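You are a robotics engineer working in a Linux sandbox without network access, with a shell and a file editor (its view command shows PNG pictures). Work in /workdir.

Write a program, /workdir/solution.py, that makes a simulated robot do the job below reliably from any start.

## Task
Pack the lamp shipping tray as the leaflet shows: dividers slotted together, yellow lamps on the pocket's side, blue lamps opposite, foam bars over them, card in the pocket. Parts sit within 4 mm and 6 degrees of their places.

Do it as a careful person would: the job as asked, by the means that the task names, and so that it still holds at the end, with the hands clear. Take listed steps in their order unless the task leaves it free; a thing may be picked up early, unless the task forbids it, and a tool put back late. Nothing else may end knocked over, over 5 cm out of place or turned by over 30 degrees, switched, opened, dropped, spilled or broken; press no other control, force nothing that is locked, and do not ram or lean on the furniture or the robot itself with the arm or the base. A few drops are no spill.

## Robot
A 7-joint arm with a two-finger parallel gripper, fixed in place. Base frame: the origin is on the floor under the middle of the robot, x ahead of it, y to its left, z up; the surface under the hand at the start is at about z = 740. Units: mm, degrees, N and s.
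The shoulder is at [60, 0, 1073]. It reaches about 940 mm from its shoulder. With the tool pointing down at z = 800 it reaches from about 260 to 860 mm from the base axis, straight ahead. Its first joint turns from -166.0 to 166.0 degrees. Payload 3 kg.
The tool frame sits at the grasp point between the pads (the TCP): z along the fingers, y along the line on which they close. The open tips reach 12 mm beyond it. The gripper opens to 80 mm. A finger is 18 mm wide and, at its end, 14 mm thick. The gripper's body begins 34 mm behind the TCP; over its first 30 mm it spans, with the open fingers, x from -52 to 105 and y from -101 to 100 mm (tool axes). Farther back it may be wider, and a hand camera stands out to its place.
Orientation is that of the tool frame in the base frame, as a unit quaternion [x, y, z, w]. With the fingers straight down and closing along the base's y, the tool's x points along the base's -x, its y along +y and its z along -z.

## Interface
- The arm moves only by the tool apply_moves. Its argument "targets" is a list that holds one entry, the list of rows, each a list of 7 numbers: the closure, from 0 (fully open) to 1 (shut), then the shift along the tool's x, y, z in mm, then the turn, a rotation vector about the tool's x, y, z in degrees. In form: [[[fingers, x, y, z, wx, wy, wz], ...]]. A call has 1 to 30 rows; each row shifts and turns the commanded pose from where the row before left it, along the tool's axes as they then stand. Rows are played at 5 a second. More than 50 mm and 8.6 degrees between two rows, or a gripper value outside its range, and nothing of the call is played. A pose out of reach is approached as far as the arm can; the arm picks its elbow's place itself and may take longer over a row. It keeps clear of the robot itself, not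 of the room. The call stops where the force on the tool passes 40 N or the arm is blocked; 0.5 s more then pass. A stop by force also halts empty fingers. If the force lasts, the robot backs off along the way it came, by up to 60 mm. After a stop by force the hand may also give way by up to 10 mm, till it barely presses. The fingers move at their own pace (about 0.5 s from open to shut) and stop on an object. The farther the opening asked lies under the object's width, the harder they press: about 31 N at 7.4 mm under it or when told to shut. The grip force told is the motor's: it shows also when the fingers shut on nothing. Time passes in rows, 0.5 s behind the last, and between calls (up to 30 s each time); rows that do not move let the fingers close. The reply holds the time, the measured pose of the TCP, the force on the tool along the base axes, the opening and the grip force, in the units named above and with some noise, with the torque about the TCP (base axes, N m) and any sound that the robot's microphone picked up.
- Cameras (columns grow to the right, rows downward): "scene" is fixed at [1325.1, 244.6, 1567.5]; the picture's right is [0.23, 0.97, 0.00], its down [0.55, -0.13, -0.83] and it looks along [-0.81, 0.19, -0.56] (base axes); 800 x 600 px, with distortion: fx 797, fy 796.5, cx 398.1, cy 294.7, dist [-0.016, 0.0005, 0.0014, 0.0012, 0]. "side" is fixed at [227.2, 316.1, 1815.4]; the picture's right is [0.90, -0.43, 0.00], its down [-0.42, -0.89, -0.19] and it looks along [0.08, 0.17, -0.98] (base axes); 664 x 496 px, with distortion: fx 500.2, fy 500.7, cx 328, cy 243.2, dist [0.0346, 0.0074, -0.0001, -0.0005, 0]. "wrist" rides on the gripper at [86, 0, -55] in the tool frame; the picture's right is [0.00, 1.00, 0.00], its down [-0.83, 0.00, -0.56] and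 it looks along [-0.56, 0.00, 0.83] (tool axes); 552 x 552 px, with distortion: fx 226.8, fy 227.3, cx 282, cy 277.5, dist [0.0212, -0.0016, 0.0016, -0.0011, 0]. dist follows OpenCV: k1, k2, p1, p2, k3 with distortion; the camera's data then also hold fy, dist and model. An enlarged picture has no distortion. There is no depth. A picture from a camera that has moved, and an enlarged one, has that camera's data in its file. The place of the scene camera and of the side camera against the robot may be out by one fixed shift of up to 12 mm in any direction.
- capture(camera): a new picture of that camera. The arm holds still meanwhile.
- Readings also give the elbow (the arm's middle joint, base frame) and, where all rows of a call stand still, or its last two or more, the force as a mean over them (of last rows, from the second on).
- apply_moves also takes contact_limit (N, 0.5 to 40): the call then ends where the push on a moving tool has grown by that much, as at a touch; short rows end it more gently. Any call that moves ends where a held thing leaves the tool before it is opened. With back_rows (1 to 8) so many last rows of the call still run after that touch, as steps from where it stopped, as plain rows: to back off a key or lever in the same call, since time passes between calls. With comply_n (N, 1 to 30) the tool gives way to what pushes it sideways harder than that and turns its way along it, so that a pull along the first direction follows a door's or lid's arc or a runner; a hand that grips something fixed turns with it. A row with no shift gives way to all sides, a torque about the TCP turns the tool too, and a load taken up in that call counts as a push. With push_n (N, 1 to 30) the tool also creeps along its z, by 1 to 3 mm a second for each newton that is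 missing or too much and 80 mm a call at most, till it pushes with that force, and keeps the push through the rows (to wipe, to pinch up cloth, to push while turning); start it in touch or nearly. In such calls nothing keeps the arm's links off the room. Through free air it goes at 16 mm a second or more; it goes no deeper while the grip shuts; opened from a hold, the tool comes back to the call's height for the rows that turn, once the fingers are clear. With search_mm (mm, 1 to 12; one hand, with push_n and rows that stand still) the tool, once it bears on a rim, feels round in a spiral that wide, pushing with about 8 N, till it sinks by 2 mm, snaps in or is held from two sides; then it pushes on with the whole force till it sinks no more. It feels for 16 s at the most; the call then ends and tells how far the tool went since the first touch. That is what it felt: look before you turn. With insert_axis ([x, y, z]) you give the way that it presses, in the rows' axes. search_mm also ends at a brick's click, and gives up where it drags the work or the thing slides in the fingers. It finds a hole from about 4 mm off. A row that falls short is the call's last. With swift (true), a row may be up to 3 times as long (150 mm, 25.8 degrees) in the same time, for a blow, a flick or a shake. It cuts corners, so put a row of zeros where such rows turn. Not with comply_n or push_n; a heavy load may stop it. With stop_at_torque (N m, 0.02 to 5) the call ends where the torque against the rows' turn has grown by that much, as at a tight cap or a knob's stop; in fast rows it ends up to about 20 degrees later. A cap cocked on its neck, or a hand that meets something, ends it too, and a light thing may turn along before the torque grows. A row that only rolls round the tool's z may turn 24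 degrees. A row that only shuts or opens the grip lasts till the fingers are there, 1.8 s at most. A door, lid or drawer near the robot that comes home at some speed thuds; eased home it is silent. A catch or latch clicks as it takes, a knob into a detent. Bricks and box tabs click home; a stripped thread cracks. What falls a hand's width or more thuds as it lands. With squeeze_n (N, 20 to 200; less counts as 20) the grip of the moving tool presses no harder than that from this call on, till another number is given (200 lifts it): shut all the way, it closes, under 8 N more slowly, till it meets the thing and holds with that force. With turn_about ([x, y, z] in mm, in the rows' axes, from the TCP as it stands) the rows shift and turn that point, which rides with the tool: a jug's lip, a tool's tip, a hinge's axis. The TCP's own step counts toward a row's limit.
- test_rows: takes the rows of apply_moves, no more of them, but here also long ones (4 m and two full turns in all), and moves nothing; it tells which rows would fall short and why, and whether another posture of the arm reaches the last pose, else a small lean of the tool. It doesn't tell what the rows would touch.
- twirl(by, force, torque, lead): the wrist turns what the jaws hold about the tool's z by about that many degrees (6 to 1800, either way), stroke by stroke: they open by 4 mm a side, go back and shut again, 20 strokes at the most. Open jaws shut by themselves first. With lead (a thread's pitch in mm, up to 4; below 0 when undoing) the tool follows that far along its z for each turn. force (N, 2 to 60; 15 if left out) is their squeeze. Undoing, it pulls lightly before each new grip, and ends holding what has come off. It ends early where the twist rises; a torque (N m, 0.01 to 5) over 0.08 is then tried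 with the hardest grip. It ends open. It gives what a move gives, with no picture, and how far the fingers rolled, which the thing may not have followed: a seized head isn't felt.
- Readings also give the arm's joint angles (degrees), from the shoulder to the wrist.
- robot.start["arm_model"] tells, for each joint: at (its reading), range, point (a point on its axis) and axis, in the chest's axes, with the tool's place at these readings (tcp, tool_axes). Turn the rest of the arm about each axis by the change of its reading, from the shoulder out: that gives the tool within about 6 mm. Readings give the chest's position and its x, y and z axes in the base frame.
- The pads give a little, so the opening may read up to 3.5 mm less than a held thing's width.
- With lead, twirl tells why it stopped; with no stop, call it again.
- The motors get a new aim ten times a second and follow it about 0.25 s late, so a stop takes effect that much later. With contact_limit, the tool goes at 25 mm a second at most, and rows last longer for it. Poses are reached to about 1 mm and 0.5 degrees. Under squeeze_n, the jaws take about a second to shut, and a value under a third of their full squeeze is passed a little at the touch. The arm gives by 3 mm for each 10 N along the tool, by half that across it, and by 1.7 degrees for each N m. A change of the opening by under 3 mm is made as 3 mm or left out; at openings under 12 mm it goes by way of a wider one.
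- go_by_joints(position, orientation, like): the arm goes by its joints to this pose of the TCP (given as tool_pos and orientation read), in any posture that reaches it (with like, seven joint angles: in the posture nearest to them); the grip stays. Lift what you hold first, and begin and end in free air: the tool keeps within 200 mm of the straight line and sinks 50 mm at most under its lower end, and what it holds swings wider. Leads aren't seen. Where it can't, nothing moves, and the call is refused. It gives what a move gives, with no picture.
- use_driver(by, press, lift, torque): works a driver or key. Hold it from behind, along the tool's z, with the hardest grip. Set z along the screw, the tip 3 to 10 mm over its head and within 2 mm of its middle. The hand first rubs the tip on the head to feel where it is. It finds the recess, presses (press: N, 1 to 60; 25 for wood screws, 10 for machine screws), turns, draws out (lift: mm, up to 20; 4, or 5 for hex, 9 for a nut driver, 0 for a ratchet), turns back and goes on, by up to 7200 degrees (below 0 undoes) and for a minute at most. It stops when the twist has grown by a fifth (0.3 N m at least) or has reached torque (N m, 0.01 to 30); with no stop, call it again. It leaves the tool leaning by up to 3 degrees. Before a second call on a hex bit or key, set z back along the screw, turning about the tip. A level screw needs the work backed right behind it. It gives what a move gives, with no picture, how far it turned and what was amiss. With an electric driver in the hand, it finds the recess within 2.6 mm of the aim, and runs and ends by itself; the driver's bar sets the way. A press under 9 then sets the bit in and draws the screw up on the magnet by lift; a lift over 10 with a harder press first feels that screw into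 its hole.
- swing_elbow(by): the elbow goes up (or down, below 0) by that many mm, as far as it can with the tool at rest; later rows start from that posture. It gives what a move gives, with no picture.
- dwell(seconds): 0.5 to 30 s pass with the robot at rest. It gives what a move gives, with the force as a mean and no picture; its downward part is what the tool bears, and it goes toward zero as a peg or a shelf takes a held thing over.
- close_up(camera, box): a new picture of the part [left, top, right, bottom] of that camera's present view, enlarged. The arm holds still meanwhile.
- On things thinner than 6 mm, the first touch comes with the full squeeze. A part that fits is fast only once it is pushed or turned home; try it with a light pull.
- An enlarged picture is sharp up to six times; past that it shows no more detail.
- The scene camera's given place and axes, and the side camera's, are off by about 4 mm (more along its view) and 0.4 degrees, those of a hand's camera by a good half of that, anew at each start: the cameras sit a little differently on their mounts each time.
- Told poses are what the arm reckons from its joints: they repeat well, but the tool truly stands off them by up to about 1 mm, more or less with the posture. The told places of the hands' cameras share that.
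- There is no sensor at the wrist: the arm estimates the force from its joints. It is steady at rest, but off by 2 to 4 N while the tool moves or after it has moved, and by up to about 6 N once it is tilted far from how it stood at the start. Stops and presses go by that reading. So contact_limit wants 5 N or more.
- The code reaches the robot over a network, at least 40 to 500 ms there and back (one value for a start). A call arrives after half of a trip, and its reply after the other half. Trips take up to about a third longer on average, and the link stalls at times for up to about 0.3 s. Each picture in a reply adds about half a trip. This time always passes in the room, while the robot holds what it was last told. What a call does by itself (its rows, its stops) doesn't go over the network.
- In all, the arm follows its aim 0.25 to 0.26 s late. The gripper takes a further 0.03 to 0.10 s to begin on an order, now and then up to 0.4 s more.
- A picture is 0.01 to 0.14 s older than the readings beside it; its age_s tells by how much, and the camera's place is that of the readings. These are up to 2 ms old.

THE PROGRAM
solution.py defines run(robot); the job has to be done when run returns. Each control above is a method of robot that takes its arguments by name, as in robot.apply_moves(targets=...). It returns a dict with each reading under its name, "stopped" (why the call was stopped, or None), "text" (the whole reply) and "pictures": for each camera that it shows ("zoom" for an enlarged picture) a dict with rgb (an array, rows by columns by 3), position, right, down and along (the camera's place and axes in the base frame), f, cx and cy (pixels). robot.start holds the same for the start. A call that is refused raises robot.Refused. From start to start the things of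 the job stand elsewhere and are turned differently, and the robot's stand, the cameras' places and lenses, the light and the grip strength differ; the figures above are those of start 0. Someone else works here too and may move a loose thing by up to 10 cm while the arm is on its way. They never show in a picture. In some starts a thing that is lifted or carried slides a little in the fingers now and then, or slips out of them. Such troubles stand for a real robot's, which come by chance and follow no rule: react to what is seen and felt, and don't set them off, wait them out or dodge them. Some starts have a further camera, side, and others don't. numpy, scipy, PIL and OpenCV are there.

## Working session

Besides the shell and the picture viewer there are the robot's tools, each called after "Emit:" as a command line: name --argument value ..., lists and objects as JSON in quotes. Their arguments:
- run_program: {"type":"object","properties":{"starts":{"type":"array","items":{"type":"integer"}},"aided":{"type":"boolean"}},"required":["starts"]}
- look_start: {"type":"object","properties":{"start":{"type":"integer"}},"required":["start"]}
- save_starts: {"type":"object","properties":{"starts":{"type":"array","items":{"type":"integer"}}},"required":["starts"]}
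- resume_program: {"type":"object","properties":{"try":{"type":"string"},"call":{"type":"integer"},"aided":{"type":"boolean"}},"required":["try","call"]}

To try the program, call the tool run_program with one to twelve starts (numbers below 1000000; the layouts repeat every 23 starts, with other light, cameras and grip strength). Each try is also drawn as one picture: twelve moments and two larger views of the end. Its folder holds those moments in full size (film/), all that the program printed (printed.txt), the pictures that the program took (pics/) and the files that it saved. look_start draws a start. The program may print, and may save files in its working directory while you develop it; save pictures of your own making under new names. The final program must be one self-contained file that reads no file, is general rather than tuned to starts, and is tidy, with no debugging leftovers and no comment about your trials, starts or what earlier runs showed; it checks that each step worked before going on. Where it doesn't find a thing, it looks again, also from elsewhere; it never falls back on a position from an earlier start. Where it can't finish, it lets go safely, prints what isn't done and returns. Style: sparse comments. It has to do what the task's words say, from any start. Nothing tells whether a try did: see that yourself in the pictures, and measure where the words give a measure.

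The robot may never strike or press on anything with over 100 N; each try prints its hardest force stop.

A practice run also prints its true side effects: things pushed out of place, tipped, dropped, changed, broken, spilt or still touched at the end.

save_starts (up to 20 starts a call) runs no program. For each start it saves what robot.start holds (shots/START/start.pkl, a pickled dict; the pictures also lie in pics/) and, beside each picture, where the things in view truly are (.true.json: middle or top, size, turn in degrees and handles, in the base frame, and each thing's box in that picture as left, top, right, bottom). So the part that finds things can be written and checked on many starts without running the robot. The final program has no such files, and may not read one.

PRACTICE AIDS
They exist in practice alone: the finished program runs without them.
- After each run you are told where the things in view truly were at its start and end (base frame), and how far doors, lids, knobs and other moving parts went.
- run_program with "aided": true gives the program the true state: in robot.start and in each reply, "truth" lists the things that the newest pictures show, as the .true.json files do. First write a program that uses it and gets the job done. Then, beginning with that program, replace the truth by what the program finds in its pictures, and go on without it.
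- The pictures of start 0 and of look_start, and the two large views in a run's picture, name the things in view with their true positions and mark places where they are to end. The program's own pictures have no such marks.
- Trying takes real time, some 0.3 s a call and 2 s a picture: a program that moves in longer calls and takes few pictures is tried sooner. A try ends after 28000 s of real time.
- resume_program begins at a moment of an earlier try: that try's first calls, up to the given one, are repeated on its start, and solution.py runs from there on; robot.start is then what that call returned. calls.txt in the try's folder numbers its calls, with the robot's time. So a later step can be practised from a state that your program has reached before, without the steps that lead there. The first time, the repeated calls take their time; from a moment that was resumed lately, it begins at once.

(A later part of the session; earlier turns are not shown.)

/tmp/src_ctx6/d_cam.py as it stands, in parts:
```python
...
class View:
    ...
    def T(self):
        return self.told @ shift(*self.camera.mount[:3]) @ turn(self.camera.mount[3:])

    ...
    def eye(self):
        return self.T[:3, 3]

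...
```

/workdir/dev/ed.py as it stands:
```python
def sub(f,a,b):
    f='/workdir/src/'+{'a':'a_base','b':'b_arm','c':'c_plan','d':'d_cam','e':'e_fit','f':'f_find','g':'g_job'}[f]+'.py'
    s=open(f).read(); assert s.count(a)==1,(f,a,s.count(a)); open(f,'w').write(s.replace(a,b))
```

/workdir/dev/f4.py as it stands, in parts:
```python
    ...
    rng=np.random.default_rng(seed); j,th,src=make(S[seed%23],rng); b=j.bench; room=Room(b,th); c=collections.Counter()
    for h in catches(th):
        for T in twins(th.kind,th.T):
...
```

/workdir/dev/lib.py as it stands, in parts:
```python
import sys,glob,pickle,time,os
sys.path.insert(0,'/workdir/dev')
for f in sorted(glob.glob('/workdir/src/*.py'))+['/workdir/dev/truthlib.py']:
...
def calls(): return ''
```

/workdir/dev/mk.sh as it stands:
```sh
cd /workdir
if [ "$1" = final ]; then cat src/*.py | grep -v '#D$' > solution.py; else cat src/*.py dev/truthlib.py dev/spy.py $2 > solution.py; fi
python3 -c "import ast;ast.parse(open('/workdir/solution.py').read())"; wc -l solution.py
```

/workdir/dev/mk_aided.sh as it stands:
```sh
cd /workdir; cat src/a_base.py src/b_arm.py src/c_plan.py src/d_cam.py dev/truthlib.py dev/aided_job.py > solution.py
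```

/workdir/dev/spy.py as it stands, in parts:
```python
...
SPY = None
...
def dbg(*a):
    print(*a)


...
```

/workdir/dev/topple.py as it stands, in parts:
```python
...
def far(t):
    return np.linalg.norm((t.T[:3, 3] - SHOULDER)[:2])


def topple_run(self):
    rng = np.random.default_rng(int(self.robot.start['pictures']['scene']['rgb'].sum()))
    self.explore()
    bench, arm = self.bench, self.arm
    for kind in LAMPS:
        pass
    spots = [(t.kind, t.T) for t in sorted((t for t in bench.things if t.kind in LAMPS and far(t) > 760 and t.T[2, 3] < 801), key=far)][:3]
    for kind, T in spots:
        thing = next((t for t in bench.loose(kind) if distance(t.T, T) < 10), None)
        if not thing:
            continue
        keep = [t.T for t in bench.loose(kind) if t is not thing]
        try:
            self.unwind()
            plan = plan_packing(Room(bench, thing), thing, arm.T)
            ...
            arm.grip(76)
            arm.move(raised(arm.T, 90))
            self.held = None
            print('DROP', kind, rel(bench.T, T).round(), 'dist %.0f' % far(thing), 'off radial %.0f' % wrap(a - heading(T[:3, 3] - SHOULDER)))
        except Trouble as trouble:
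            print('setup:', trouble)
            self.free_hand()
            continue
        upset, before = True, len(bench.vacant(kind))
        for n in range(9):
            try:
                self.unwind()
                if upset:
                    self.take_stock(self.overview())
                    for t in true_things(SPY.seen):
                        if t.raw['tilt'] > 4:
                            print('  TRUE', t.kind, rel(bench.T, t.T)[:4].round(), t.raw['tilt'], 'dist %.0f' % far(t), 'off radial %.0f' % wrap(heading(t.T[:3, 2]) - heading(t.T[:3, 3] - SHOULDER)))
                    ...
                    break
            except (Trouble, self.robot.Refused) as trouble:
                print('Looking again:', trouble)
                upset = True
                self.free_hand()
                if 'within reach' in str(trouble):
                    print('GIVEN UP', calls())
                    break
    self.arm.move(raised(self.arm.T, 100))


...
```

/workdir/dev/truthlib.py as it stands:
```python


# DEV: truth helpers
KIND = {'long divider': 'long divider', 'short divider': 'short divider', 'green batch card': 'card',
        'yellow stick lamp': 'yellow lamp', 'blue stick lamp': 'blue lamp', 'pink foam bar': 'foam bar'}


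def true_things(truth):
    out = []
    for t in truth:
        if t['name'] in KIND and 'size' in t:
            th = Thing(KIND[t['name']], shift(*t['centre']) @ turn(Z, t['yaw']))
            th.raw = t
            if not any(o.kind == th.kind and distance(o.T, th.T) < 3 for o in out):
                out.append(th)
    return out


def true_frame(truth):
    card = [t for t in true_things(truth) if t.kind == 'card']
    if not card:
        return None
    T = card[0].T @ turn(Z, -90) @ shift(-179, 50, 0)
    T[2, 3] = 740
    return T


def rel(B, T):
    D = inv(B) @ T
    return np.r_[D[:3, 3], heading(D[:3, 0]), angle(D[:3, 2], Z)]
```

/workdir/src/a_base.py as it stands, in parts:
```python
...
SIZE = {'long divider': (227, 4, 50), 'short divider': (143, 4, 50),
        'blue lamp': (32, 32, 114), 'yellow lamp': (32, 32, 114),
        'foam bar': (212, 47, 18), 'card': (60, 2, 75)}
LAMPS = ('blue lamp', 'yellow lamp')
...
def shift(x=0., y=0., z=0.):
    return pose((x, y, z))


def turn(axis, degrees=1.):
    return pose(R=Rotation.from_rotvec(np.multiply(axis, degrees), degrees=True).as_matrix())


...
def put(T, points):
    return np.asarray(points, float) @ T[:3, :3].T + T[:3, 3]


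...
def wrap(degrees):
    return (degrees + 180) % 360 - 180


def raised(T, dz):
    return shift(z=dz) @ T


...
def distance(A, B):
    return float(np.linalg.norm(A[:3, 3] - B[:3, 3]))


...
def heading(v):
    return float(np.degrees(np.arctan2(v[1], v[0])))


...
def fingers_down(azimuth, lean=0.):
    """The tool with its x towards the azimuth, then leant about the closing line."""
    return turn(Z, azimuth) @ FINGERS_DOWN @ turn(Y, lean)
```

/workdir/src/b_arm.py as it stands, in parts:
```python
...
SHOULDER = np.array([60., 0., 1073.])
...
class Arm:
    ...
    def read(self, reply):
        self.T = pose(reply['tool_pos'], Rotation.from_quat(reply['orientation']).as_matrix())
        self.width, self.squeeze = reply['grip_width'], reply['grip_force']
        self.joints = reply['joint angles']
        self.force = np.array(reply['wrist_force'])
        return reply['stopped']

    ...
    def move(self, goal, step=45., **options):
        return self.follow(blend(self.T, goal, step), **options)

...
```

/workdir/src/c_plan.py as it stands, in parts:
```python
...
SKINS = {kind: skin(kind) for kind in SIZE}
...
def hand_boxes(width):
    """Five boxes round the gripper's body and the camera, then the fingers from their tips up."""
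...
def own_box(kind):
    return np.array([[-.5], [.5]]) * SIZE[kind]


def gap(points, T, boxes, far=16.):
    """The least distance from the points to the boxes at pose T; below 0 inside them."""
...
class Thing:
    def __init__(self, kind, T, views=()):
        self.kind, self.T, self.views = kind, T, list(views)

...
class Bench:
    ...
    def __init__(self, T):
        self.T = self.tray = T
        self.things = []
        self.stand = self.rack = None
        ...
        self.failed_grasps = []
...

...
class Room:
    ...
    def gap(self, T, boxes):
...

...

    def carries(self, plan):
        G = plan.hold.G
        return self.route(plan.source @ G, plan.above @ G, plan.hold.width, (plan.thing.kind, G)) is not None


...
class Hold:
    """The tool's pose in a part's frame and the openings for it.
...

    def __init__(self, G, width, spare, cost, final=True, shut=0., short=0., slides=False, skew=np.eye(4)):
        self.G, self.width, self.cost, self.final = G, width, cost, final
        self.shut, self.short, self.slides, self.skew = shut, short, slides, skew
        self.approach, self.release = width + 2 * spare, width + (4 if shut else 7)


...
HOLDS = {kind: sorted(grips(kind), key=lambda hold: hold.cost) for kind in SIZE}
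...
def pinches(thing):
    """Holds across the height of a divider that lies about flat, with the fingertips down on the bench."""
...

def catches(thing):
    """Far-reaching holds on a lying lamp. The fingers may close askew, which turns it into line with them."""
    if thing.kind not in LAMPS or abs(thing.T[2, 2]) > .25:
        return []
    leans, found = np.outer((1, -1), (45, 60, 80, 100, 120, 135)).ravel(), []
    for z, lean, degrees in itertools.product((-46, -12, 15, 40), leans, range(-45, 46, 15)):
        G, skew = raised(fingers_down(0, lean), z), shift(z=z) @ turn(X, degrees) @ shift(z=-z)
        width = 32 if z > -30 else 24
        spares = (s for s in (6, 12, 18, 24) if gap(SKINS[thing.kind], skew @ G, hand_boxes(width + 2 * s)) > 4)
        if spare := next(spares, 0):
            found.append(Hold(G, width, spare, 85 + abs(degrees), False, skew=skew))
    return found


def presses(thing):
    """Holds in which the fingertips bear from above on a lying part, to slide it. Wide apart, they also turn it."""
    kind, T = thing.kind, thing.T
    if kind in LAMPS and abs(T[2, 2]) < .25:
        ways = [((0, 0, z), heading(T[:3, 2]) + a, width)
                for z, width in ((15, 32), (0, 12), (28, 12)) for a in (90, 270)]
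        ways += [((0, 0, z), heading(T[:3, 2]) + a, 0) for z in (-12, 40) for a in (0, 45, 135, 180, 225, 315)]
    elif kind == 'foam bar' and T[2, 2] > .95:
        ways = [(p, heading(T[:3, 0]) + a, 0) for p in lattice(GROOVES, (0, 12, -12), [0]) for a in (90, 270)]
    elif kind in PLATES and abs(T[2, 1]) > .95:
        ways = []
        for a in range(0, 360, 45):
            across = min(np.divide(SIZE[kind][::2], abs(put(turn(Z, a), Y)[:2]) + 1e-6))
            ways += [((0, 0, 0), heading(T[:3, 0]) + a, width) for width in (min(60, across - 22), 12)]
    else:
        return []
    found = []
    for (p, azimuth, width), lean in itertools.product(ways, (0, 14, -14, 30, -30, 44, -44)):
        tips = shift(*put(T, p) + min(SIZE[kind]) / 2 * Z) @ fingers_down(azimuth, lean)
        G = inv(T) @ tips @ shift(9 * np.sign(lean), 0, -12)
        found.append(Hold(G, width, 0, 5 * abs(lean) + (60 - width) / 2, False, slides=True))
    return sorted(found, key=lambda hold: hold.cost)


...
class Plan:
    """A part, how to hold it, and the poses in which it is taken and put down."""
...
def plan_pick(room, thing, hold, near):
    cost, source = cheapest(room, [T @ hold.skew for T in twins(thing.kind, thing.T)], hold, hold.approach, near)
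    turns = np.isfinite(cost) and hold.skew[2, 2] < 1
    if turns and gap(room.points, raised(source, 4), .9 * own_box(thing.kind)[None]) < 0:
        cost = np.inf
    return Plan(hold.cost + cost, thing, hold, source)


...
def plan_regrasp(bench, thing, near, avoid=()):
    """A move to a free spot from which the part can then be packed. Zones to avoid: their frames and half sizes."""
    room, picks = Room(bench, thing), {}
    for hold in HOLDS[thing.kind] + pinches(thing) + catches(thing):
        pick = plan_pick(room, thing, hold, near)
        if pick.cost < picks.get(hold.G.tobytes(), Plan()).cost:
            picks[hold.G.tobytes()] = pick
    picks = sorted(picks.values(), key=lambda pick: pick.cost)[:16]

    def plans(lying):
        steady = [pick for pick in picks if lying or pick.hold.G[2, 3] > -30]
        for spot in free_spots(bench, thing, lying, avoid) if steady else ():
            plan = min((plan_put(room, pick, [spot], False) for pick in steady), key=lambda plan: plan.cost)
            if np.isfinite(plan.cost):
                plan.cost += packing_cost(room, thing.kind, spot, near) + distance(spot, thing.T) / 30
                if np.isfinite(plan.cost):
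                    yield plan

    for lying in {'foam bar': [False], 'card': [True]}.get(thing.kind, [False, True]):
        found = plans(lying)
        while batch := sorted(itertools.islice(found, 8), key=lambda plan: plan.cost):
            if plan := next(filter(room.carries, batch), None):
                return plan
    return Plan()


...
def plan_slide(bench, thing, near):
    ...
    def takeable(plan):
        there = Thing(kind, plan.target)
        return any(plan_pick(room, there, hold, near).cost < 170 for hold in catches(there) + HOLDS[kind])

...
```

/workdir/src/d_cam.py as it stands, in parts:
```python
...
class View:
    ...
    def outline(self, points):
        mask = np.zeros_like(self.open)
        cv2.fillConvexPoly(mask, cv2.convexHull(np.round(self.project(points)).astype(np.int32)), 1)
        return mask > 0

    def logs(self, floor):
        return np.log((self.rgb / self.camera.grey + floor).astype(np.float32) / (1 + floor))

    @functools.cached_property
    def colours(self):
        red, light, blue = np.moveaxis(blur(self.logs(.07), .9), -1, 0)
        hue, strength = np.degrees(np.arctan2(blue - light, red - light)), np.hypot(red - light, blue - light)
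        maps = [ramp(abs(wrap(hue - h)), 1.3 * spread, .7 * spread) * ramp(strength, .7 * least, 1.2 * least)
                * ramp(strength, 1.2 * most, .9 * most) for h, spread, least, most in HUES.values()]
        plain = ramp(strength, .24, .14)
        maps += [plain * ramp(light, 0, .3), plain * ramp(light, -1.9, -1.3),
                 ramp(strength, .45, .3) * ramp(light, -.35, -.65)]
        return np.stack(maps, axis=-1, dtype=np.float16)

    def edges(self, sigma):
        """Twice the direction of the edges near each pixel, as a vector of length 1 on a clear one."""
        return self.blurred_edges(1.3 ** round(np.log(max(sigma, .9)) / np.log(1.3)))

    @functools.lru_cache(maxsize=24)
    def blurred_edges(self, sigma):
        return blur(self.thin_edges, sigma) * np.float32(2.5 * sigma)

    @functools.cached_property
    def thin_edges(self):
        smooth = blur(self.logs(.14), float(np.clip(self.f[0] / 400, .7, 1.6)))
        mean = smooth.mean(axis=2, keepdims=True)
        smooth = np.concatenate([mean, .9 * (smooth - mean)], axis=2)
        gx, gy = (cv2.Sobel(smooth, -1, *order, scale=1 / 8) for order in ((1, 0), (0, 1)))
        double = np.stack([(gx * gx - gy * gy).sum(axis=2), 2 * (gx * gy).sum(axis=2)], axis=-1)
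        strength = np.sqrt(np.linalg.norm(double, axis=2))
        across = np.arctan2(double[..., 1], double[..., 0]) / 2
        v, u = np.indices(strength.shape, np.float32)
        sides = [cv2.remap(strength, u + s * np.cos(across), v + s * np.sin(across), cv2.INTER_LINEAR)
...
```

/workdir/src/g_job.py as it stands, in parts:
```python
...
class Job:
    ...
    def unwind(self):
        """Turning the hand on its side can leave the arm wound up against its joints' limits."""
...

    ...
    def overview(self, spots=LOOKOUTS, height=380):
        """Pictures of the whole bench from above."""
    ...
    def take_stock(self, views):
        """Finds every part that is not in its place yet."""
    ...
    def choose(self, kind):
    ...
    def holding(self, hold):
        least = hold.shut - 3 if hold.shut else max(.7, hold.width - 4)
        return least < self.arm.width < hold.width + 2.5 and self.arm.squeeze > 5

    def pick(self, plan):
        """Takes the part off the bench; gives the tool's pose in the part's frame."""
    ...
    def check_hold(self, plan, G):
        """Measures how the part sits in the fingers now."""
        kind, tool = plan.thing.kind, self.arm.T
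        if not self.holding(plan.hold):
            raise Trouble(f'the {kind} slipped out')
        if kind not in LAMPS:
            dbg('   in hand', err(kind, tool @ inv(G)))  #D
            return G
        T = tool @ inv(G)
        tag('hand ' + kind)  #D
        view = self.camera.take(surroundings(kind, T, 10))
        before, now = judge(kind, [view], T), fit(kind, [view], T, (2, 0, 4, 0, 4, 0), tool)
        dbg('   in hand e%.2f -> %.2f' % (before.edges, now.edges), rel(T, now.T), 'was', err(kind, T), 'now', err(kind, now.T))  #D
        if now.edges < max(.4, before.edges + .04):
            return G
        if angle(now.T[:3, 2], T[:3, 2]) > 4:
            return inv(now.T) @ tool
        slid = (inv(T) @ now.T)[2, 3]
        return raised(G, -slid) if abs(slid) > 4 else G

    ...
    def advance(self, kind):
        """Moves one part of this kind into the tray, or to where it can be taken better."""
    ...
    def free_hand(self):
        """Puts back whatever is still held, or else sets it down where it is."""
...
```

```bash
cd /workdir; python3 - <<'E'
import sys,re; sys.path.insert(0,'/workdir/dev')
from ed import sub
s=open('src/c_plan.py').read()
a=s.index('def catches(thing):'); b=s.index('def presses(thing):')
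s=s[:a]+'''@functools.cache
def catches():
    """Far-reaching holds on a lying lamp. The fingers may close askew, which turns it about into line with them."""
    leans, found = np.outer((1, -1), (45, 60, 70, 80, 100, 110, 120, 135)).ravel(), []
    for z, lean, shallow, degrees in itertools.product((-46, -12, 15, 40), leans, (3, 10), range(-45, 46, 15)):
        G = shift(-shallow * np.sign(lean), 0, z) @ fingers_down(0, lean)
        skew, width = shift(z=z) @ turn(X, degrees) @ shift(z=-z), 32 if z > -30 else 24
        spares = (s for s in (6, 12, 18) if gap(SKINS[LAMPS[0]], skew @ G, hand_boxes(width + 2 * s)) > 3)
        if spare := next(spares, 0):
            found.append(Hold(G, width, spare, 85 + abs(degrees) + shallow, False, skew=skew))
    return found


def rolls(thing):
    return thing.kind in LAMPS and abs(thing.T[2, 2]) < .25


def all_grips(thing):
    return HOLDS[thing.kind] + (catches() if rolls(thing) else pinches(thing))


'''+s[b:]
open('src/c_plan.py','w').write(s)
sub('c','''    if kind in LAMPS and abs(T[2, 2]) < .25:
        ways = [((0, 0, z), heading(T[:3, 2]) + a, width)
                for z, width in ((15, 32), (0, 12), (28, 12)) for a in (90, 270)]
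        ways += [((0, 0, z), heading(T[:3, 2]) + a, 0) for z in (-12, 40) for a in (0, 45, 135, 180, 225, 315)]
''','''    if rolls(thing):
        ways = [((0, 0, z), heading(T[:3, 2]) + a, 32 * (a % 180 == 90))
                for z in (15, -10, 38) for a in range(0, 360, 30) if z == 15 or a % 180 != 90]
''')
sub('c','''        tips = shift(*put(T, p) + min(SIZE[kind]) / 2 * Z) @ fingers_down(azimuth, lean)
''','''        if kind in LAMPS and width and lean:  # it would roll out from under an edge that lies along it
            continue
        tips = shift(*put(T, p) + min(SIZE[kind]) / 2 * Z) @ fingers_down(azimuth, lean)
''')
sub('c','HOLDS[thing.kind] + pinches(thing) + catches(thing):','all_grips(thing):')
sub('c','for hold in catches(there) + HOLDS[kind])','for hold in all_grips(there))')
sub('c','''def __init__(self, G, width, spare, cost, final=True, shut=0., short=0., slides=False, skew=np.eye(4)):
        self.G, self.width, self.cost, self.final = G, width, cost, final
        self.shut, self.short, self.slides, self.skew = shut, short, slides, skew
''','''def __init__(self, G, width, spare, cost, final=True, shut=0., short=0., slides=False, skew=np.eye(4)):
        self.G, self.width, self.cost, self.final = G, width, cost, final
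        self.shut, self.short, self.slides = shut, short, slides
        self.skew, self.askew = skew, skew[2, 2] < 1
''')
sub('c','''    turns = np.isfinite(cost) and hold.skew[2, 2] < 1
    if turns and gap(room.points, raised(source, 4), .9 * own_box(thing.kind)[None]) < 0:
''','''    if hold.askew and cost < np.inf and gap(room.points, raised(source, 4), .9 * own_box(thing.kind)[None]) < 0:
''')
sub('c','if lying or pick.hold.G[2, 3] > -30]','if lying or (pick.hold.G[2, 3] > -30 and not pick.hold.askew)]')
sub('c','''        if pick.cost < picks.get(hold.G.tobytes(), Plan()).cost:
            picks[hold.G.tobytes()] = pick''','''        if pick.cost < picks.get(hold.G.tobytes(), Plan()).cost:
            picks[hold.G.tobytes()] = pick''')
sub('c','''            if np.isfinite(plan.cost):
                plan.cost += packing_cost''','''            if np.isfinite(plan.cost) and room.fits(plan):
                plan.cost += packing_cost''')
sub('c','''    def carries(self, plan):''','''    def fits(self, plan):
        """Whether there is room at the target for a part that may still be somewhat askew in the fingers."""
        points = self.points[self.points[:, 2] > self.bench.top + 1]
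        return not plan.hold.askew or gap(points, plan.target, own_box(plan.thing.kind)[None], 30) > 25

    def carries(self, plan):''')
sub('g','''        return least < self.arm.width < hold.width + 2.5 and self.arm.squeeze > 5''','''        return least < self.arm.width < hold.width / hold.skew[2, 2] ** 2 + 2.5 and self.arm.squeeze > 5''')
sub('g','''        if kind not in LAMPS:
            dbg(''','''        if kind not in LAMPS or plan.hold.askew:
            dbg(''')
s=open('dev/f4.py').read().replace('catches(th)','catches()'); open('dev/f4.py','w').write(s)
E
sed -i 's/self.approach, self.release = width + 2 \* spare, width + (4 if shut else 7)/self.approach = width + 2 * spare\n        self.release = self.approach if self.askew else width + (4 if shut else 7)/' src/c_plan.py
cd dev; export OMP_NUM_THREADS=1 OPENBLAS_NUM_THREADS=1
F=1,3,8,10,11,14,17,18,20,25,27,30,33,38,40,42,44,49,55,56,64,70,72
python3 f4.py "[$F]"
(timeout 500 python3 mc2.py 0 "[$F]" > /tmp/new0.txt 2>&1 & timeout 500 python3 mc2.py 1 "[$F]" > /tmp/new1.txt 2>&1; wait); cat /tmp/new?.txt | sort -n
```

```text
1 [-236.  238.] hd -176 radial 108 d 855 rack [-235.  -50.    0.] {'reach': 1454, 'bench': 49, 'things': 19, 'sheet': 24, 'ok': 2}
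3 [-292.  180.] hd 85 radial 114 d 918 rack [-235.  -50.    0.] {'reach': 1520, 'bench': 17, 'rack': 11}
8 [-107.  118.] hd -5 radial 92 d 796 rack [-235.  -50.    0.] {'reach': 938, 'bench': 214, 'tray': 342, 'rack': 52, 'sheet': 2}
10 [-350.  128.] hd -175 radial 115 d 889 rack [-235.  -50.    0.] {'reach': 1543, 'bench': 3, 'rack': 2}
11 [-309.   78.] hd 53 radial 113 d 859 rack [-235.  -50.    0.] {'reach': 1412, 'bench': 66, 'rack': 66, 'things': 4}
14 [-229.  129.] hd -177 radial 108 d 831 rack [-235.  -50.    0.] {'reach': 1261, 'bench': 128, 'rack': 116, 'tray': 28, 'sheet': 8, 'ok': 5, 'lift': 2}
17 [-225.  176.] hd 58 radial 107 d 874 rack [-235.  -50.   -0.] {'reach': 1435, 'bench': 55, 'ok': 15, 'rack': 41, 'tray': 1, 'sheet': 1}
18 [-242.  106.] hd -11 radial 112 d 845 rack [-235.  -50.    0.] {'reach': 1316, 'bench': 115, 'rack': 117}
20 [-257.  168.] hd 166 radial 111 d 907 rack [-235.  -50.    0.] {'reach': 1542, 'rack': 2, 'bench': 4}
25 [-268.  194.] hd 58 radial 117 d 864 rack [-235.  -50.   -0.] {'reach': 1429, 'bench': 56, 'ok': 21, 'rack': 27, 'wrist': 11, 'sheet': 4}
27 [-353.  182.] hd 113 radial 111 d 919 rack [-235.  -50.   -0.] {'reach': 1503, 'things': 5, 'clutter': 7, 'bench': 27, 'rack': 6}
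30 [-203.  159.] hd 141 radial 104 d 915 rack [-235.  -50.    0.] {'reach': 1527, 'bench': 15, 'rack': 6}
33 [-336.   94.] hd -155 radial 115 d 851 rack [-235.  -50.    0.] {'reach': 1442, 'bench': 53, 'rack': 45, 'ok': 6, 'lift': 1, 'clutter': 1}
38 [-347.  231.] hd 175 radial 114 d 888 rack [-235.  -50.    0.] {'reach': 1529, 'bench': 12, 'sheet': 7}
40 [-32. 140.] hd 15 radial 94 d 802 rack [-235.  -50.   -0.] {'reach': 986, 'bench': 207, 'tray': 346, 'rack': 8, 'things': 1}
42 [-63. 110.] hd -11 radial 96 d 792 rack [-235.  -50.    0.] {'reach': 935, 'bench': 224, 'tray': 380, 'rack': 9}
44 [-347.  135.] hd 93 radial 108 d 856 rack [-235.  -50.    0.] {'reach': 1231, 'clutter': 106, 'bench': 129, 'ok': 14, 'rack': 68}
49 [-123.  115.] hd -2 radial 105 d 801 rack [-235.  -50.    0.] {'reach': 1007, 'bench': 212, 'rack': 54, 'tray': 275}
55 [-207.  117.] hd -47 radial 103 d 815 rack [-235.  -50.    0.] {'reach': 1029, 'bench': 222, 'rack': 236, 'ok': 36, 'lift': 1, 'tray': 23, 'wrist': 1}
56 [-66. 140.] hd -164 radial 96 d 822 rack [-235.  -50.    0.] {'bench': 177, 'reach': 1159, 'tray': 197, 'rack': 15}
64 [-147.  145.] hd 17 radial 105 d 852 rack [-235.  -50.    0.] {'reach': 1449, 'bench': 48, 'rack': 22, 'tray': 27, 'sheet': 2}
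70 [-258.  291.] hd 137 radial 108 d 912 rack [-235.  -50.    0.] {'reach': 1512, 'bench': 24, 'wrist': 2, 'things': 5, 'sheet': 3, 'clutter': 2}
72 [-238.  105.] hd 2 radial 113 d 828 rack [-235.  -50.    0.] {'reach': 1228, 'bench': 149, 'rack': 171}
1 OK [-236.  238.   16.] off radial 77 dist 855 R315 F104 11s
3 FAIL [-292.  180.   16.] off radial -29 dist 918  3s
8 FAIL [-107.  118.   16.] off radial -97 dist 796  8s
10 FAIL [-350.  128.   16.] off radial 70 dist 889  18s
11 OK [-309.   78.   16.] off radial -60 dist 859 C88 C44 R286 F102 41s
14 OK [-229.  129.   16.] off radial 74 dist 831 R243 F77 7s
17 OK [-225.  176.   16.] off radial -49 dist 874 R238 F77 12s
18 FAIL [-242.  106.   16.] off radial -123 dist 845  65s
20 FAIL [-257.  168.   16.] off radial 55 dist 907  4s
25 OK [-268.  194.   16.] off radial -59 dist 864 R251 F102 18s
27 OK [-353.  182.   16.] off radial 2 dist 919 C64 R285 F85 27s
30 FAIL [-203.  159.   16.] off radial 36 dist 915 C73 19s
33 OK [-336.   94.   16.] off radial 90 dist 851 R268 F78 8s
38 OK [-347.  231.   16.] off radial 60 dist 888 C43 S277 R300 F103 34s
40 OK [-32. 140.  16.] off radial -79 dist 802 S118 R294 F115 60s
42 OK [-63. 110.  16.] off radial -107 dist 792 C57 S102 R267 F77 43s
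44 OK [-347.  135.   16.] off radial -15 dist 856 R243 F108 12s
49 FAIL [-123.  115.   16.] off radial -106 dist 801 C83 90s
55 OK [-207.  117.   16.] off radial -149 dist 815 R231 F79 12s
56 OK [-66. 140.  16.] off radial 100 dist 822 S140 R255 F78 53s
64 FAIL [-147.  145.   16.] off radial -88 dist 852 C88 C46 88s
70 OK [-258.  291.   16.] off radial 29 dist 912 C48 R280 F108 35s
72 OK [-238.  105.   16.] off radial -110 dist 828 S198 R201 F40 133s
```

```bash
cd /workdir; python3 - <<'E'
s=open('dev/topple.py').read()
a=s.index("        upset, before = True"); b=s.index("    self.arm.move(raised(self.arm.T, 100))")
s=s[:a]+'''        upset, at, done, choose = True, [T], [], Job.choose.__get__(self)

        def only(k):
            lying = [t for t in bench.loose(k) if (t.tilt > 20 or distance(t.T, at[0]) < 25) and distance(t.T, at[0]) < 160]
            wanted = sorted(lying, key=lambda t: distance(t.T, at[0]))[:1]
            real, count = bench.loose, [0]

            def loose(k):
                count[0] += 1
                return wanted if count[0] < 3 else real(k)
            bench.loose = loose
            try:
                plan = choose(k)
            finally:
                del bench.loose
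            done[:] = [plan] if plan.thing in wanted else []
            at[0] = wanted[0].T
            return plan
        self.choose = only
        for n in range(9):
            try:
                self.unwind()
                if upset:
                    self.take_stock(self.overview())
                    for t in true_things(SPY.seen):
                        if t.raw['tilt'] > 4:
                            print('  TRUE', t.kind, rel(bench.T, t.T)[:4].round(), t.raw['tilt'], 'dist %.0f' % far(t), 'off radial %.0f' % wrap(heading(t.T[:3, 2]) - heading(t.T[:3, 3] - SHOULDER)))
                upset = False
                self.advance(kind)
                if done and done[0].thing not in bench.things:
                    at[0] = done[0].target
                    if done[0].final:
                        print('RECOVERED after', n + 1, calls())
                        break
            except (Trouble, self.robot.Refused) as trouble:
                print('Looking again:', trouble)
                upset = True
                if done and 'where it was put' in str(trouble):
                    at[0] = done[0].target
                self.free_hand()
                if 'within reach' in str(trouble) or 'in sight' in str(trouble):
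                    print('GIVEN UP', calls())
                    break
'''+s[b:]
s=s.replace("far(t) > 760","far(t) > 780")
open('dev/topple.py','w').write(s)
E
sh dev/mk.sh dev dev/topple.py
cat > dev/tsum.sh <<'E'
cd /workdir; for d in runs/$1_start*; do echo "== $d"; grep -E "DROP|TRUE|RECOV|GIVEN|setup|Looking|STAGE|packs|gripped|slid|held up|stop@|missing \{'|Error|$2zzz" $d/printed.txt | sed 's/\[call \([0-9]*\) p\([0-9]*\).*/[c\1 p\2]/; s/  */ /g' | cut -c1-200; done
E
```

```text
2256 solution.py
```

Emit:
run_program --starts '[174,178,179,181]' --aided true

```text
start 174: the program ran to its end; ended at 426 s after 220 calls; force stops 0; side effects: none; picture: runs/057_start174/film.png
truly, at the start (base frame, mm): long divider middle [681.0, 149.0, 754.0], turned 53.0 degrees; short divider middle [567.0, 239.0, 771.0], turned 45.0 degrees; short divider middle [590.0, 216.0, 771.0], turned 45.0 degrees; short divider middle [614.0, 192.0, 771.0], turned 45.0 degrees; green batch card middle [544.0, 262.0, 783.0], turned 45.0 degrees; yellow stick lamp middle [71.0, 478.0, 797.0], turned 115.0 degrees; yellow stick lamp middle [401.0, 731.0, 797.0], turned 48.0 degrees; yellow stick lamp middle [200.0, 645.0, 797.0], turned 26.0 degrees; yellow stick lamp middle [366.0, 773.0, 797.0], turned -150.0 degrees; pink foam bar middle [343.0, 207.0, 749.0], turned 123.0 degrees; blue stick lamp middle [137.0, 612.0, 797.0], turned 39.0 degrees; blue stick lamp middle [246.0, 330.0, 797.0], turned -144.0 degrees; blue stick lamp middle [166.0, 398.0, 797.0], turned 103.0 degrees; blue stick lamp middle [105.0, 541.0, 797.0], turned 130.0 degrees; pink foam bar middle [336.0, 347.0, 749.0], turned -40.0 degrees; lamp shipping tray middle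 [450.0, 422.0, 775.0], turned -45.0 degrees
truly, at the end (base frame, mm): long divider middle [681.0, 149.0, 754.0], turned 53.0 degrees; short divider middle [567.0, 239.0, 771.0], turned 45.0 degrees; short divider middle [590.0, 216.0, 771.0], turned 45.0 degrees; short divider middle [614.0, 192.0, 771.0], turned 45.0 degrees; green batch card middle [544.0, 262.0, 783.0], turned 45.0 degrees; yellow stick lamp middle [71.0, 478.0, 797.0], turned 115.0 degrees; yellow stick lamp middle [409.0, 419.0, 803.0], turned 91.0 degrees; yellow stick lamp middle [200.0, 645.0, 797.0], turned 26.0 degrees; yellow stick lamp middle [313.0, 834.0, 756.0], turned -154.0 degrees; pink foam bar middle [343.0, 207.0, 749.0], turned 123.0 degrees; blue stick lamp middle [137.0, 612.0, 797.0], turned 39.0 degrees; blue stick lamp middle [246.0, 330.0, 797.0], turned -144.0 degrees; blue stick lamp middle [166.0, 398.0, 797.0], turned 103.0 degrees; blue stick lamp middle [105.0, 541.0, 797.0], turned 130.0 degrees; pink foam bar middle [336.0, 347.0, 749.0], turned -40.0 degrees; lamp shipping tray middle [449.0, 421.0, 775.0], turned -45.0 degrees

start 178: the program ran to its end; ended at 638 s after 250 calls; force stops 0; side effects: none; picture: runs/057_start178/film.png
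truly, at the start (base frame, mm): long divider middle [726.0, -317.0, 765.0], turned 12.0 degrees; short divider middle [670.0, -182.0, 771.0], turned 0.0 degrees; short divider middle [670.0, -215.0, 771.0], turned 0.0 degrees; short divider middle [670.0, -248.0, 771.0], turned 0.0 degrees; green batch card middle [670.0, -149.0, 783.0], turned 0.0 degrees; yellow stick lamp middle [480.0, 247.0, 797.0], turned -99.0 degrees; yellow stick lamp middle [507.0, 333.0, 797.0], turned -65.0 degrees; yellow stick lamp middle [874.0, 273.0, 797.0], turned 45.0 degrees; yellow stick lamp middle [864.0, 103.0, 797.0], turned 177.0 degrees; pink foam bar middle [508.0, 22.0, 749.0], turned -93.0 degrees; blue stick lamp middle [571.0, 400.0, 797.0], turned 149.0 degrees; blue stick lamp middle [646.0, 375.0, 797.0], turned 23.0 degrees; blue stick lamp middle [701.0, 298.0, 805.0], turned -90.0 degrees; blue stick lamp middle [832.0, 193.0, 797.0], turned -18.0 degrees; pink foam bar middle [587.0, 6.0, 749.0], turned -93.0 degrees; remote middle [535.0, -377.0, 748.0], turned -93.0 degrees
truly, at the end (base frame, mm): long divider middle [726.0, -317.0, 765.0], turned 12.0 degrees; short divider middle [670.0, -182.0, 771.0], turned 0.0 degrees; short divider middle [670.0, -215.0, 771.0], turned 0.0 degrees; short divider middle [670.0, -248.0, 771.0], turned 0.0 degrees; green batch card middle [670.0, -149.0, 783.0], turned 0.0 degrees; yellow stick lamp middle [480.0, 247.0, 797.0], turned -99.0 degrees; yellow stick lamp middle [507.0, 333.0, 797.0], turned -65.0 degrees; yellow stick lamp middle [790.0, -191.0, 797.0], turned 44.0 degrees; yellow stick lamp middle [550.0, -189.0, 797.0], turned -152.0 degrees; pink foam bar middle [508.0, 22.0, 749.0], turned -93.0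 degrees; blue stick lamp middle [570.0, -331.0, 797.0], turned 74.0 degrees; blue stick lamp middle [510.0, -312.0, 797.0], turned 23.0 degrees; blue stick lamp middle [551.0, -270.0, 797.0], turned -90.0 degrees; blue stick lamp middle [752.0, 57.0, 803.0], turned 100.0 degrees; pink foam bar middle [587.0, 6.0, 749.0], turned -93.0 degrees; lamp shipping tray middle [715.0, 30.0, 775.0], turned -90.0 degrees

start 179: the program ran to its end; ended at 523 s after 289 calls; force stops 0; side effects: ship yellow0 on the floor; picture: runs/057_start179/film.png
truly, at the start (base frame, mm): long divider middle [648.0, 212.0, 765.0], turned 32.0 degrees; short divider middle [602.0, 345.0, 771.0], turned 45.0 degrees; short divider middle [626.0, 322.0, 771.0], turned 45.0 degrees; short divider middle [649.0, 298.0, 771.0], turned 45.0 degrees; green batch card middle [579.0, 368.0, 783.0], turned 45.0 degrees; yellow stick lamp middle [102.0, 681.0, 797.0], turned -133.0 degrees; yellow stick lamp middle [288.0, 616.0, 805.0], turned -45.0 degrees; yellow stick lamp middle [332.0, 660.0, 805.0], turned -45.0 degrees; yellow stick lamp middle [352.0, 839.0, 797.0], turned 150.0 degrees; pink foam bar middle [332.0, 391.0, 749.0], turned 142.0 degrees; blue stick lamp middle [235.0, 772.0, 797.0], turned -8.0 degrees; blue stick lamp middle [170.0, 742.0, 797.0], turned -122.0 degrees; blue stick lamp middle [440.0, 738.0, 797.0], turned -84.0 degrees; blue stick lamp middle [169.0, 535.0, 797.0], turned 43.0 degrees; pink foam bar middle [390.0, 442.0, 749.0], turned -46.0 degrees; lamp shipping tray middle [485.0, 528.0, 775.0], turned -45.0 degrees
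truly, at the end (base frame, mm): long divider middle [648.0, 212.0, 765.0], turned 32.0 degrees; short divider middle [602.0, 345.0, 771.0], turned 45.0 degrees; short divider middle [626.0, 322.0, 771.0], turned 45.0 degrees; short divider middle [649.0, 298.0, 771.0], turned 45.0 degrees; green batch card middle [579.0, 368.0, 783.0], turned 45.0 degrees; yellow stick lamp middle [167.0, 474.0, 15.0], turned -122.0 degrees; yellow stick lamp middle [288.0, 616.0, 805.0], turned -45.0 degrees; yellow stick lamp middle [332.0, 660.0, 805.0], turned -45.0 degrees; yellow stick lamp middle [124.0, 710.0, 797.0], turned -135.0 degrees; pink foam bar middle [332.0, 391.0, 749.0], turned 142.0 degrees; blue stick lamp middle [453.0, 611.0, 803.0], turned -105.0 degrees; blue stick lamp middle [178.0, 683.0, 755.0], turned 146.0 degrees; blue stick lamp middle [445.0, 779.0, 755.0], turned -130.0 degrees; blue stick lamp middle [169.0, 535.0, 797.0], turned 43.0 degrees; pink foam bar middle [390.0, 442.0, 749.0], turned -46.0 degrees; yellow lead middle [106.0, 766.0, 743.0]

start 181: the program ran to its end; ended at 392 s after 212 calls; force stops 0; side effects: none; picture: runs/057_start181/film.png
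truly, at the start (base frame, mm): long divider middle [739.0, 281.0, 765.0], turned 41.0 degrees; short divider middle [602.0, 345.0, 771.0], turned 45.0 degrees; short divider middle [626.0, 322.0, 771.0], turned 45.0 degrees; short divider middle [649.0, 298.0, 771.0], turned 45.0 degrees; green batch card middle [579.0, 368.0, 783.0], turned 45.0 degrees; yellow stick lamp middle [244.0, 572.0, 805.0], turned -45.0 degrees; yellow stick lamp middle [213.0, 725.0, 797.0], turned 94.0 degrees; yellow stick lamp middle [103.0, 626.0, 797.0], turned 79.0 degrees; yellow stick lamp middle [429.0, 798.0, 797.0], turned -27.0 degrees; pink foam bar middle [383.0, 334.0, 749.0], turned -34.0 degrees; blue stick lamp middle [353.0, 837.0, 797.0], turned -17.0 degrees; blue stick lamp middle [136.0, 711.0, 797.0], turned 29.0 degrees; blue stick lamp middle [270.0, 802.0, 797.0], turned -24.0 degrees; blue stick lamp middle [150.0, 545.0, 797.0], turned -106.0 degrees; pink foam bar middle [395.0, 438.0, 749.0], turned -45.0 degrees; lamp shipping tray middle [485.0, 528.0, 775.0], turned -45.0 degrees
truly, at the end (base frame, mm): long divider middle [739.0, 281.0, 765.0], turned 41.0 degrees; short divider middle [602.0, 345.0, 771.0], turned 45.0 degrees; short divider middle [626.0, 322.0, 771.0], turned 45.0 degrees; short divider middle [649.0, 298.0, 771.0], turned 45.0 degrees; green batch card middle [579.0, 368.0, 783.0], turned 45.0 degrees; yellow stick lamp middle [244.0, 572.0, 805.0], turned -45.0 degrees; yellow stick lamp middle [16.0, 735.0, 797.0], turned 94.0 degrees; yellow stick lamp middle [103.0, 626.0, 797.0], turned 79.0 degrees; yellow stick lamp middle [433.0, 824.0, 756.0], turned 60.0 degrees; pink foam bar middle [383.0, 334.0, 749.0], turned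 -34.0 degrees; blue stick lamp middle [314.0, 800.0, 754.0], turned 135.0 degrees; blue stick lamp middle [136.0, 711.0, 797.0], turned 29.0 degrees; blue stick lamp middle [455.0, 610.0, 803.0], turned -91.0 degrees; blue stick lamp middle [150.0, 545.0, 797.0], turned -106.0 degrees; pink foam bar middle [395.0, 438.0, 749.0], turned -45.0 degrees; light switch rocker middle [944.0, 661.0, 1193.0], turned to 7.0 degrees (shut -7.0, open 7.0)
truly, parts that move: light switch rocker turns from -7 (shut) to 7 (open) degrees: 7 at the start, 7 to 7 on the way, 7 at the end
```

```bash
cd /workdir; sh dev/tsum.sh 057 "in hand|rests|"
```

```text
== runs/057_start174
 gripped 31.1 43.0 off [ 0.5 -0.4 -0.4] [ 59. 67. 6. 50. 10. 60. -79.]
DROP yellow lamp [-253. 180. 57. 45. 0.] dist 806 off radial 92
 TRUE long divider [355. -33. 14. 98.] 85 dist 639 off radial -13
 TRUE yellow lamp [-310. 137. 15. 106.] 89 dist 788 off radial -70
 TRUE yellow lamp [-390. 191. 16. -109.] 90 dist 872 off radial -73
yellow lamp STAGE cost 172 G [ 0. 0. -12.] [ -0. -90. 0.] skew 0.0 open 56 from [-307. 138. 16. -164. 90.] to [ 300. -200. 16. -90. 90.] [c91 p21]
 held up [ -0.1 0.7 -35.5 -0.3 0.3] [-296.8 142. 51.5 -162.8 179.7] [ 1.1 -0.9 0. ] [0.04, 0.14, 0.12]
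Looking again: something is in the way of the hand
 TRUE long divider [355. -33. 14. 98.] 85 dist 639 off radial -13
 TRUE yellow lamp [-310. 137. 15. 106.] 89 dist 788 off radial -70
 TRUE yellow lamp [-390. 191. 16. -109.] 90 dist 872 off radial -73
yellow lamp STAGE cost 179 G [0. 0. 5.] [ -0. -110. 0.] skew 0.0 open 39.0 from [-307. 137. 16. 16. 90.] to [ 300. -200. 16. -90. 90.] [c137 p30]
 gripped 29.4 42.7 off [-0.5 -0.3 -0.6] [ 72. 73. -11. 48. 35. 61. 79.]
 in hand e0.60 -> 0.56 [ 2.5 -0. -1.1 -0. 4.3] was err[ 0.9 -0.8 1.4] tilt 90/89 now err[ 0.9 0.3 -1.1] tilt 86/89
 rests e0.71 c0.62 [ 0. -0. -1.2 0. 0.3] err[ 1. -0.1 1. ] tilt 90/89 true err[ 1.1 -1.3 1. ] tilt 90/89
yellow lamp packs cost 53 G [ 0. 0. 32.] [-0. 30. 0.] skew 0.0 open 56 from [ 300. -198. 16. 61. 90.] to [-27. -33. 63. 30. 0.] [c160 p34]
Looking again: no free way
 TRUE long divider [355. -33. 14. 98.] 85 dist 639 off radial -13
 TRUE yellow lamp [ 299. -198. 15. 179.] 89 dist 470 off radial -9
 TRUE yellow lamp [-390. 191. 16. -109.] 90 dist 872 off radial -73
yellow lamp packs cost 58 G [ 0. 0. 32.] [ -0. -42. 0.] skew 0.0 open 56 from [ 300. -197. 16. -89. 90.] to [-27. -33. 63. -90. 0.] [c196 p41]
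 gripped 30.8 42.9 off [-0.8 -0.3 0.6] [ 35. 31. -33. 146. 128. 54. -158.]
 in hand e0.49 -> 0.77 [ 1. 0. 1.3 -0. 1.3] was err[ 1.4 1.5 -1.2] tilt 0/1 now err[1.4 0.4 0.1] tilt 1/1
 rests e0.79 c0.42 [ 1.2 -0.9 0. 0.1 0. ] err[0.1 0.3 0. ] tilt 0/0 true err[0.9 1.5 0. ] tilt 0/0
RECOVERED after 4 [c219 p45]
== runs/057_start178
 gripped 31.1 42.1 off [-0.1 0.8 0.5] [ 9. 58. 8. 68. -18. 46. -141.]
DROP blue lamp [-163. 112. 57. 90. 0.] dist 795 off radial 68
 TRUE blue lamp [-198. 124. 14. 88.] 88 dist 817 off radial -16
yellow lamp STAGE cost 35 G [ 0. 0. 32.] [-0. 30. 0.] skew 0.0 open 56 from [-244. 156. 57. -75. 0.] to [220. 70. 57. -75. 0.] [c88 p21]
 gripped 30.5 42.6 off [ 0.7 -0.1 -1. ] [22. 66. -5. 60. 4. 24. 2.]
 in hand e0.58 -> 0.66 [ 0.1 0. -0.1 -0. 1.4] was err[-0.2 -0.2 0.2] tilt 0/1 now err[-0.2 -0.2 0.1] tilt 1/1
 rests e0.75 c0.45 [ -0.1 0.9 0. 165. 0. ] err[-0.8 0.5 0. ] tilt 0/0 true err[-1.6 0.2 0. ] tilt 0/0
yellow lamp STAGE cost 25 G [ 0. 0. 32.] [-0. 15. 0.] skew 0.0 open 56 from [-73. 144. 57. -75. 0.] to [ 220. -170. 57. -45. 0.] [c109 p25]
 gripped 30.5 42.2 off [ 0.4 -0.4 -0.4] [ 9. 59. -3. 67. 7. 40. -12.]
 in hand e0.46 -> 0.53 [-1.9 0. -0.7 -0. 0.2] was err[-0.8 0.6 0.2] tilt 0/1 now err[-2.1 2. -0.5] tilt 0/1
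 rests e0.71 c0.53 [ -0.6 -1.4 0. 135. 0. ] err[-0.9 -0.4 0. ] tilt 0/0 true err[0.5 0.2 0. ] tilt 0/0
blue lamp STAGE cost 20 G [ 0. 0. 32.] [-0. 0. 0.] skew 0.0 open 56 from [-268. -19. 65. -45. 0.] to [ 300. -170. 57. -45. 0.] [c132 p29]
 gripped 30.8 42.4 off [-0.6 0.6 -0.8] [ 22. 44. 3. 88. -3. 48. -19.]
 in hand e0.64 -> 0.66 [-1.1 0. -0.9 0. 1.4] was err[-0.2 -0.6 -0.5] tilt 0/1 now err[-0.9 0.1 -1.4] tilt 1/1
 rests e0.63 c0.45 [ -0.5 0.7 0. 135. 0. ] err[-0.4 0.1 0. ] tilt 0/0 true err[-0.5 -0.8 0. ] tilt 0/0
blue lamp STAGE cost 23 G [ 0. 0. 32.] [-0. 0. 0.] skew 0.0 open 56 from [-345. -75. 57. -45. 0.] to [ 340. -209. 57. -45. 0.] [c155 p33]
 gripped 30.2 42.4 off [0. 0.4 1.1] [ 30. 43. 4. 91. -3. 46. -11.]
 in hand e0.43 -> 0.54 [-2.1 0. -3.8 -0. 2.6] was err[-1. 0.7 -0.4] tilt 0/1 now err[-2.5 2.2 -4.2] tilt 3/1
 rests e0.60 c0.47 [ 1.4 1.4 0. 135. 0. ] err[-0.5 0.3 0. ] tilt 0/0 true err[-2.5 0.3 0. ] tilt 0/0
blue lamp STAGE cost 28 G [ 0. 0. 32.] [-0. 0. 0.] skew 0.0 open 56 from [-370. -149. 57. -45. 0.] to [ 360. -150. 57. -120. 0.] [c179 p37]
 gripped 30.8 42.0 off [ 0. 0.2 -0.3] [ 34. 36. 4. 104. -4. 40. -4.]
 in hand e0.65 -> 0.67 [-0.7 0. -0.9 0. 1. ] was err[-0.2 0.8 0.2] tilt 0/1 now err[ 0.2 1.4 -0.7] tilt 1/1
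 rests e0.61 c0.12 [ 0.1 0.8 0. -150. 0. ] err[-0.9 -0.2 0. ] tilt 0/0 true err[-1.5 0.3 0. ] tilt 0/0
blue lamp STAGE cost 204 G [ 10. 0. -46.] [ -0. 100. 0.] skew 0.0 open 48 from [-198. 123. 16. -7. 90.] to [-360. -200. 16. 61. 90.] [c203 p41]
 gripped 23.8 42.2 off [ 0.2 0.2 -0. ] [ 8. 74. 8. 45. 3. 58. -77.]
 in hand e0.53 -> 0.55 [-1.5 0. 1.4 -0. 3.6] was err[-0.1 1. 2.2] tilt 90/88 now err[-0.1 -0.4 0.6] tilt 86/88
 rests e0.67 c0.60 [ 0. 1.1 -0.7 -180. 1.2] err[0.4 0.6 2. ] tilt 90/88 true err[ 1.5 -0. 2. ] tilt 90/88
blue lamp packs cost 41 G [ 0. 0. 32.] [-0. 30. 0.] skew 0.0 open 39.0 from [-361. -199. 16. 60. 90.] to [-27. 33. 63. 45. 0.] [c226 p45]
 gripped 30.8 41.7 off [ 0.3 -0.4 -0.1] [ 51. 39. 1. 122. -116. 50. -20.]
 in hand e0.31 -> 0.48 [-2.2 0. 0.2 -0. 0. ] was err[1.2 1.3 0.1] tilt 0/2 now err[-0.3 -0.3 0.3] tilt 0/2
 rests e0.56 c0.34 [-0.4 -0.4 0. 0.1 0. ] err[-0.6 0. 0. ] tilt 0/2 true err[-0.6 0.6 0. ] tilt 0/2
RECOVERED after 7 [c249 p49]
== runs/057_start179
 gripped 30.5 25.6 off [-0.1 0.6 -0.2] [ 64. 59. 21. 70. -29. 45. -148.]
DROP blue lamp [-350. -8. 57. 45. 0.] dist 791 off radial 106
 missing {'yellow lamp': 1} front -274.5 [c95 p21]
 missing {'yellow lamp': 1} front -274.5 [c145 p31]
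 TRUE yellow lamp [-187. -266. -725. -77.] 89 dist 486 off radial -77
 TRUE blue lamp [-375. -33. 15. -36.] 89 dist 784 off radial -80
 TRUE blue lamp [-327. -111. 15. -169.] 89 dist 693 off radial -80
blue lamp packs cost 66 G [ 0. 0. 32.] [-0. 42. 0.] skew 0.0 open 44 from [-374. -32. 16. 24. 90.] to [-81. 33. 63. -15. 0.] [c145 p31]
 gripped 31.0 25.7 off [ 1.7 -0.5 -1.3] [ 99. 69. -14. 63. -45. 54. -65.]
 in hand e0.44 -> 0.44 [ 0.2 0. -0.1 -0. 0.8] was err[ 0.9 -0.1 0.2] tilt 0/1 now err[ 1.2 -0.2 0.1] tilt 1/1
 rests e0.51 c0.52 [-1.3 -0.6 0. -0. 0. ] err[-1. -0. 0.] tilt 0/1 true err[0.4 0.2 0. ] tilt 0/1
RECOVERED after 1 [c169 p35]
 gripped 31.0 25.9 off [0.3 0. 0.5] [ 69. 65. -10. 56. 11. 45. -1.]
DROP blue lamp [-181. 114. 57. 45. 0.] dist 830 off radial 106
 missing {'yellow lamp': 1} front -274.5 [c217 p44]
 missing {'yellow lamp': 1} front -274.5 [c263 p54]
 TRUE yellow lamp [-187. -266. -725. -77.] 89 dist 486 off radial -77
 TRUE blue lamp [-327. -111. 15. -169.] 89 dist 693 off radial -80
 TRUE blue lamp [-206. 146. 15. -85.] 89 dist 869 off radial -64
yellow lamp STAGE cost 52 G [ 0. 0. 32.] [-0. 42. 0.] skew 0.0 open 56 from [-315. 123. 57. -75. 0.] to [-380. -130. 57. 0. 0.] [c263 p54]
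 gripped 31.2 26.3 off [ 0.3 -0.9 0.4] [ 77. 74. -11. 52. -3. 14. 21.]
 in hand e0.44 -> 0.51 [ 0.3 0. -0.9 0. 4.4] was err[-1.1 -0.3 0.4] tilt 0/1 now err[-0.8 -0.3 -0.5] tilt 5/1
 rests e0.69 c0.63 [-5.1 -0.8 0. 45. 0. ] err[-1.1 -0.5 0. ] tilt 0/0 true err[4.1 0.3 0. ] tilt 0/0
Looking again: no blue lamp within reach
GIVEN UP [c288 p58]
== runs/057_start181
 gripped 31.3 27.6 off [-0.1 -0.1 -0.9] [ 62. 64. 22. 64. -40. 38. -144.]
DROP blue lamp [-347. 39. 57. 45. 0.] dist 830 off radial -121
 TRUE blue lamp [-371. 10. 15. 53.] 89 dist 817 off radial -78
yellow lamp STAGE cost 7 G [ 0. 0. 32.] [-0. 0. 0.] skew 0.0 open 56 from [-332. -57. 57. -90. 0.] to [-480. -189. 57. -90. 0.] [c93 p21]
 gripped 30.8 28.8 off [-0.5 0.3 -0.1] [78. 52. 0. 76. -0. 52. 33.]
 in hand e0.65 -> 0.71 [-0.2 0. -0.8 -0. 1.1] was err[-0.5 -0.7 0.3] tilt 0/0 now err[-0.5 -0.5 -0.5] tilt 1/0
 rests e0.65 c0.40 [ -0.3 1.1 0. 134.9 0. ] err[-0.6 -0.6 0. ] tilt 0/0 true err[-1.7 -0.9 0. ] tilt 0/0
blue lamp STAGE cost 99 G [0. 0. 5.] [ -0. -80. 0.] skew 0.0 open 56 from [-372. 9. 16. -38. 90.] to [-180. -209. 57. 180. 0.] [c114 p25]
 gripped 29.7 28.3 off [ 0. 1. -0.1] [ 72. 73. 10. 51. -8. 47. -18.]
 in hand e0.69 -> 0.82 [ 0.8 -0. -0.5 -0. 0.4] was err[0.4 0.2 0.4] tilt 0/1 now err[-0.4 0.2 -0.1] tilt 0/1
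 rests e0.76 c0.39 [ -0.8 0.9 0. -135.1 0. ] err[0. 0.6 0. ] tilt 0/0 true err[-0.8 1.4 0. ] tilt 0/0
blue lamp packs cost 2 G [ 0. 0. 32.] [-0. 0. 0.] skew 0.0 open 56 from [-179. -210. 57. -120. 0.] to [ -81. 33. 63. -120. 0.] [c139 p29]
 gripped 30.8 27.8 off [-0.1 0.9 0. ] [ 52. 23. 20. 130. -16. 29. 70.]
 in hand e0.51 -> 0.58 [-0.9 0. -1.8 -0. 1.4] was err[-0.8 0. 0.1] tilt 0/0 now err[-0.4 0.8 -1.7] tilt 1/0
 rests e0.67 c0.49 [-0.5 0.5 0. 0.1 0. ] err[-1.2 -0.1 0. ] tilt 0/0 true err[-1.8 -0.4 0. ] tilt 0/0
RECOVERED after 3 [c162 p33]
 gripped 30.8 28.7 off [-0.7 -0.1 -0.2] [ 50. 74. 24. 56. -28. 12. -1.]
DROP yellow lamp [-231. 148. 57. 45. 0.] dist 879 off radial 109
 TRUE yellow lamp [-246. 169. 16. 105.] 90 dist 904 off radial -66
 TRUE blue lamp [-313. 68. 14. 180.] 88 dist 839 off radial -72
Looking again: no yellow lamp within reach
GIVEN UP [c211 p42]
```

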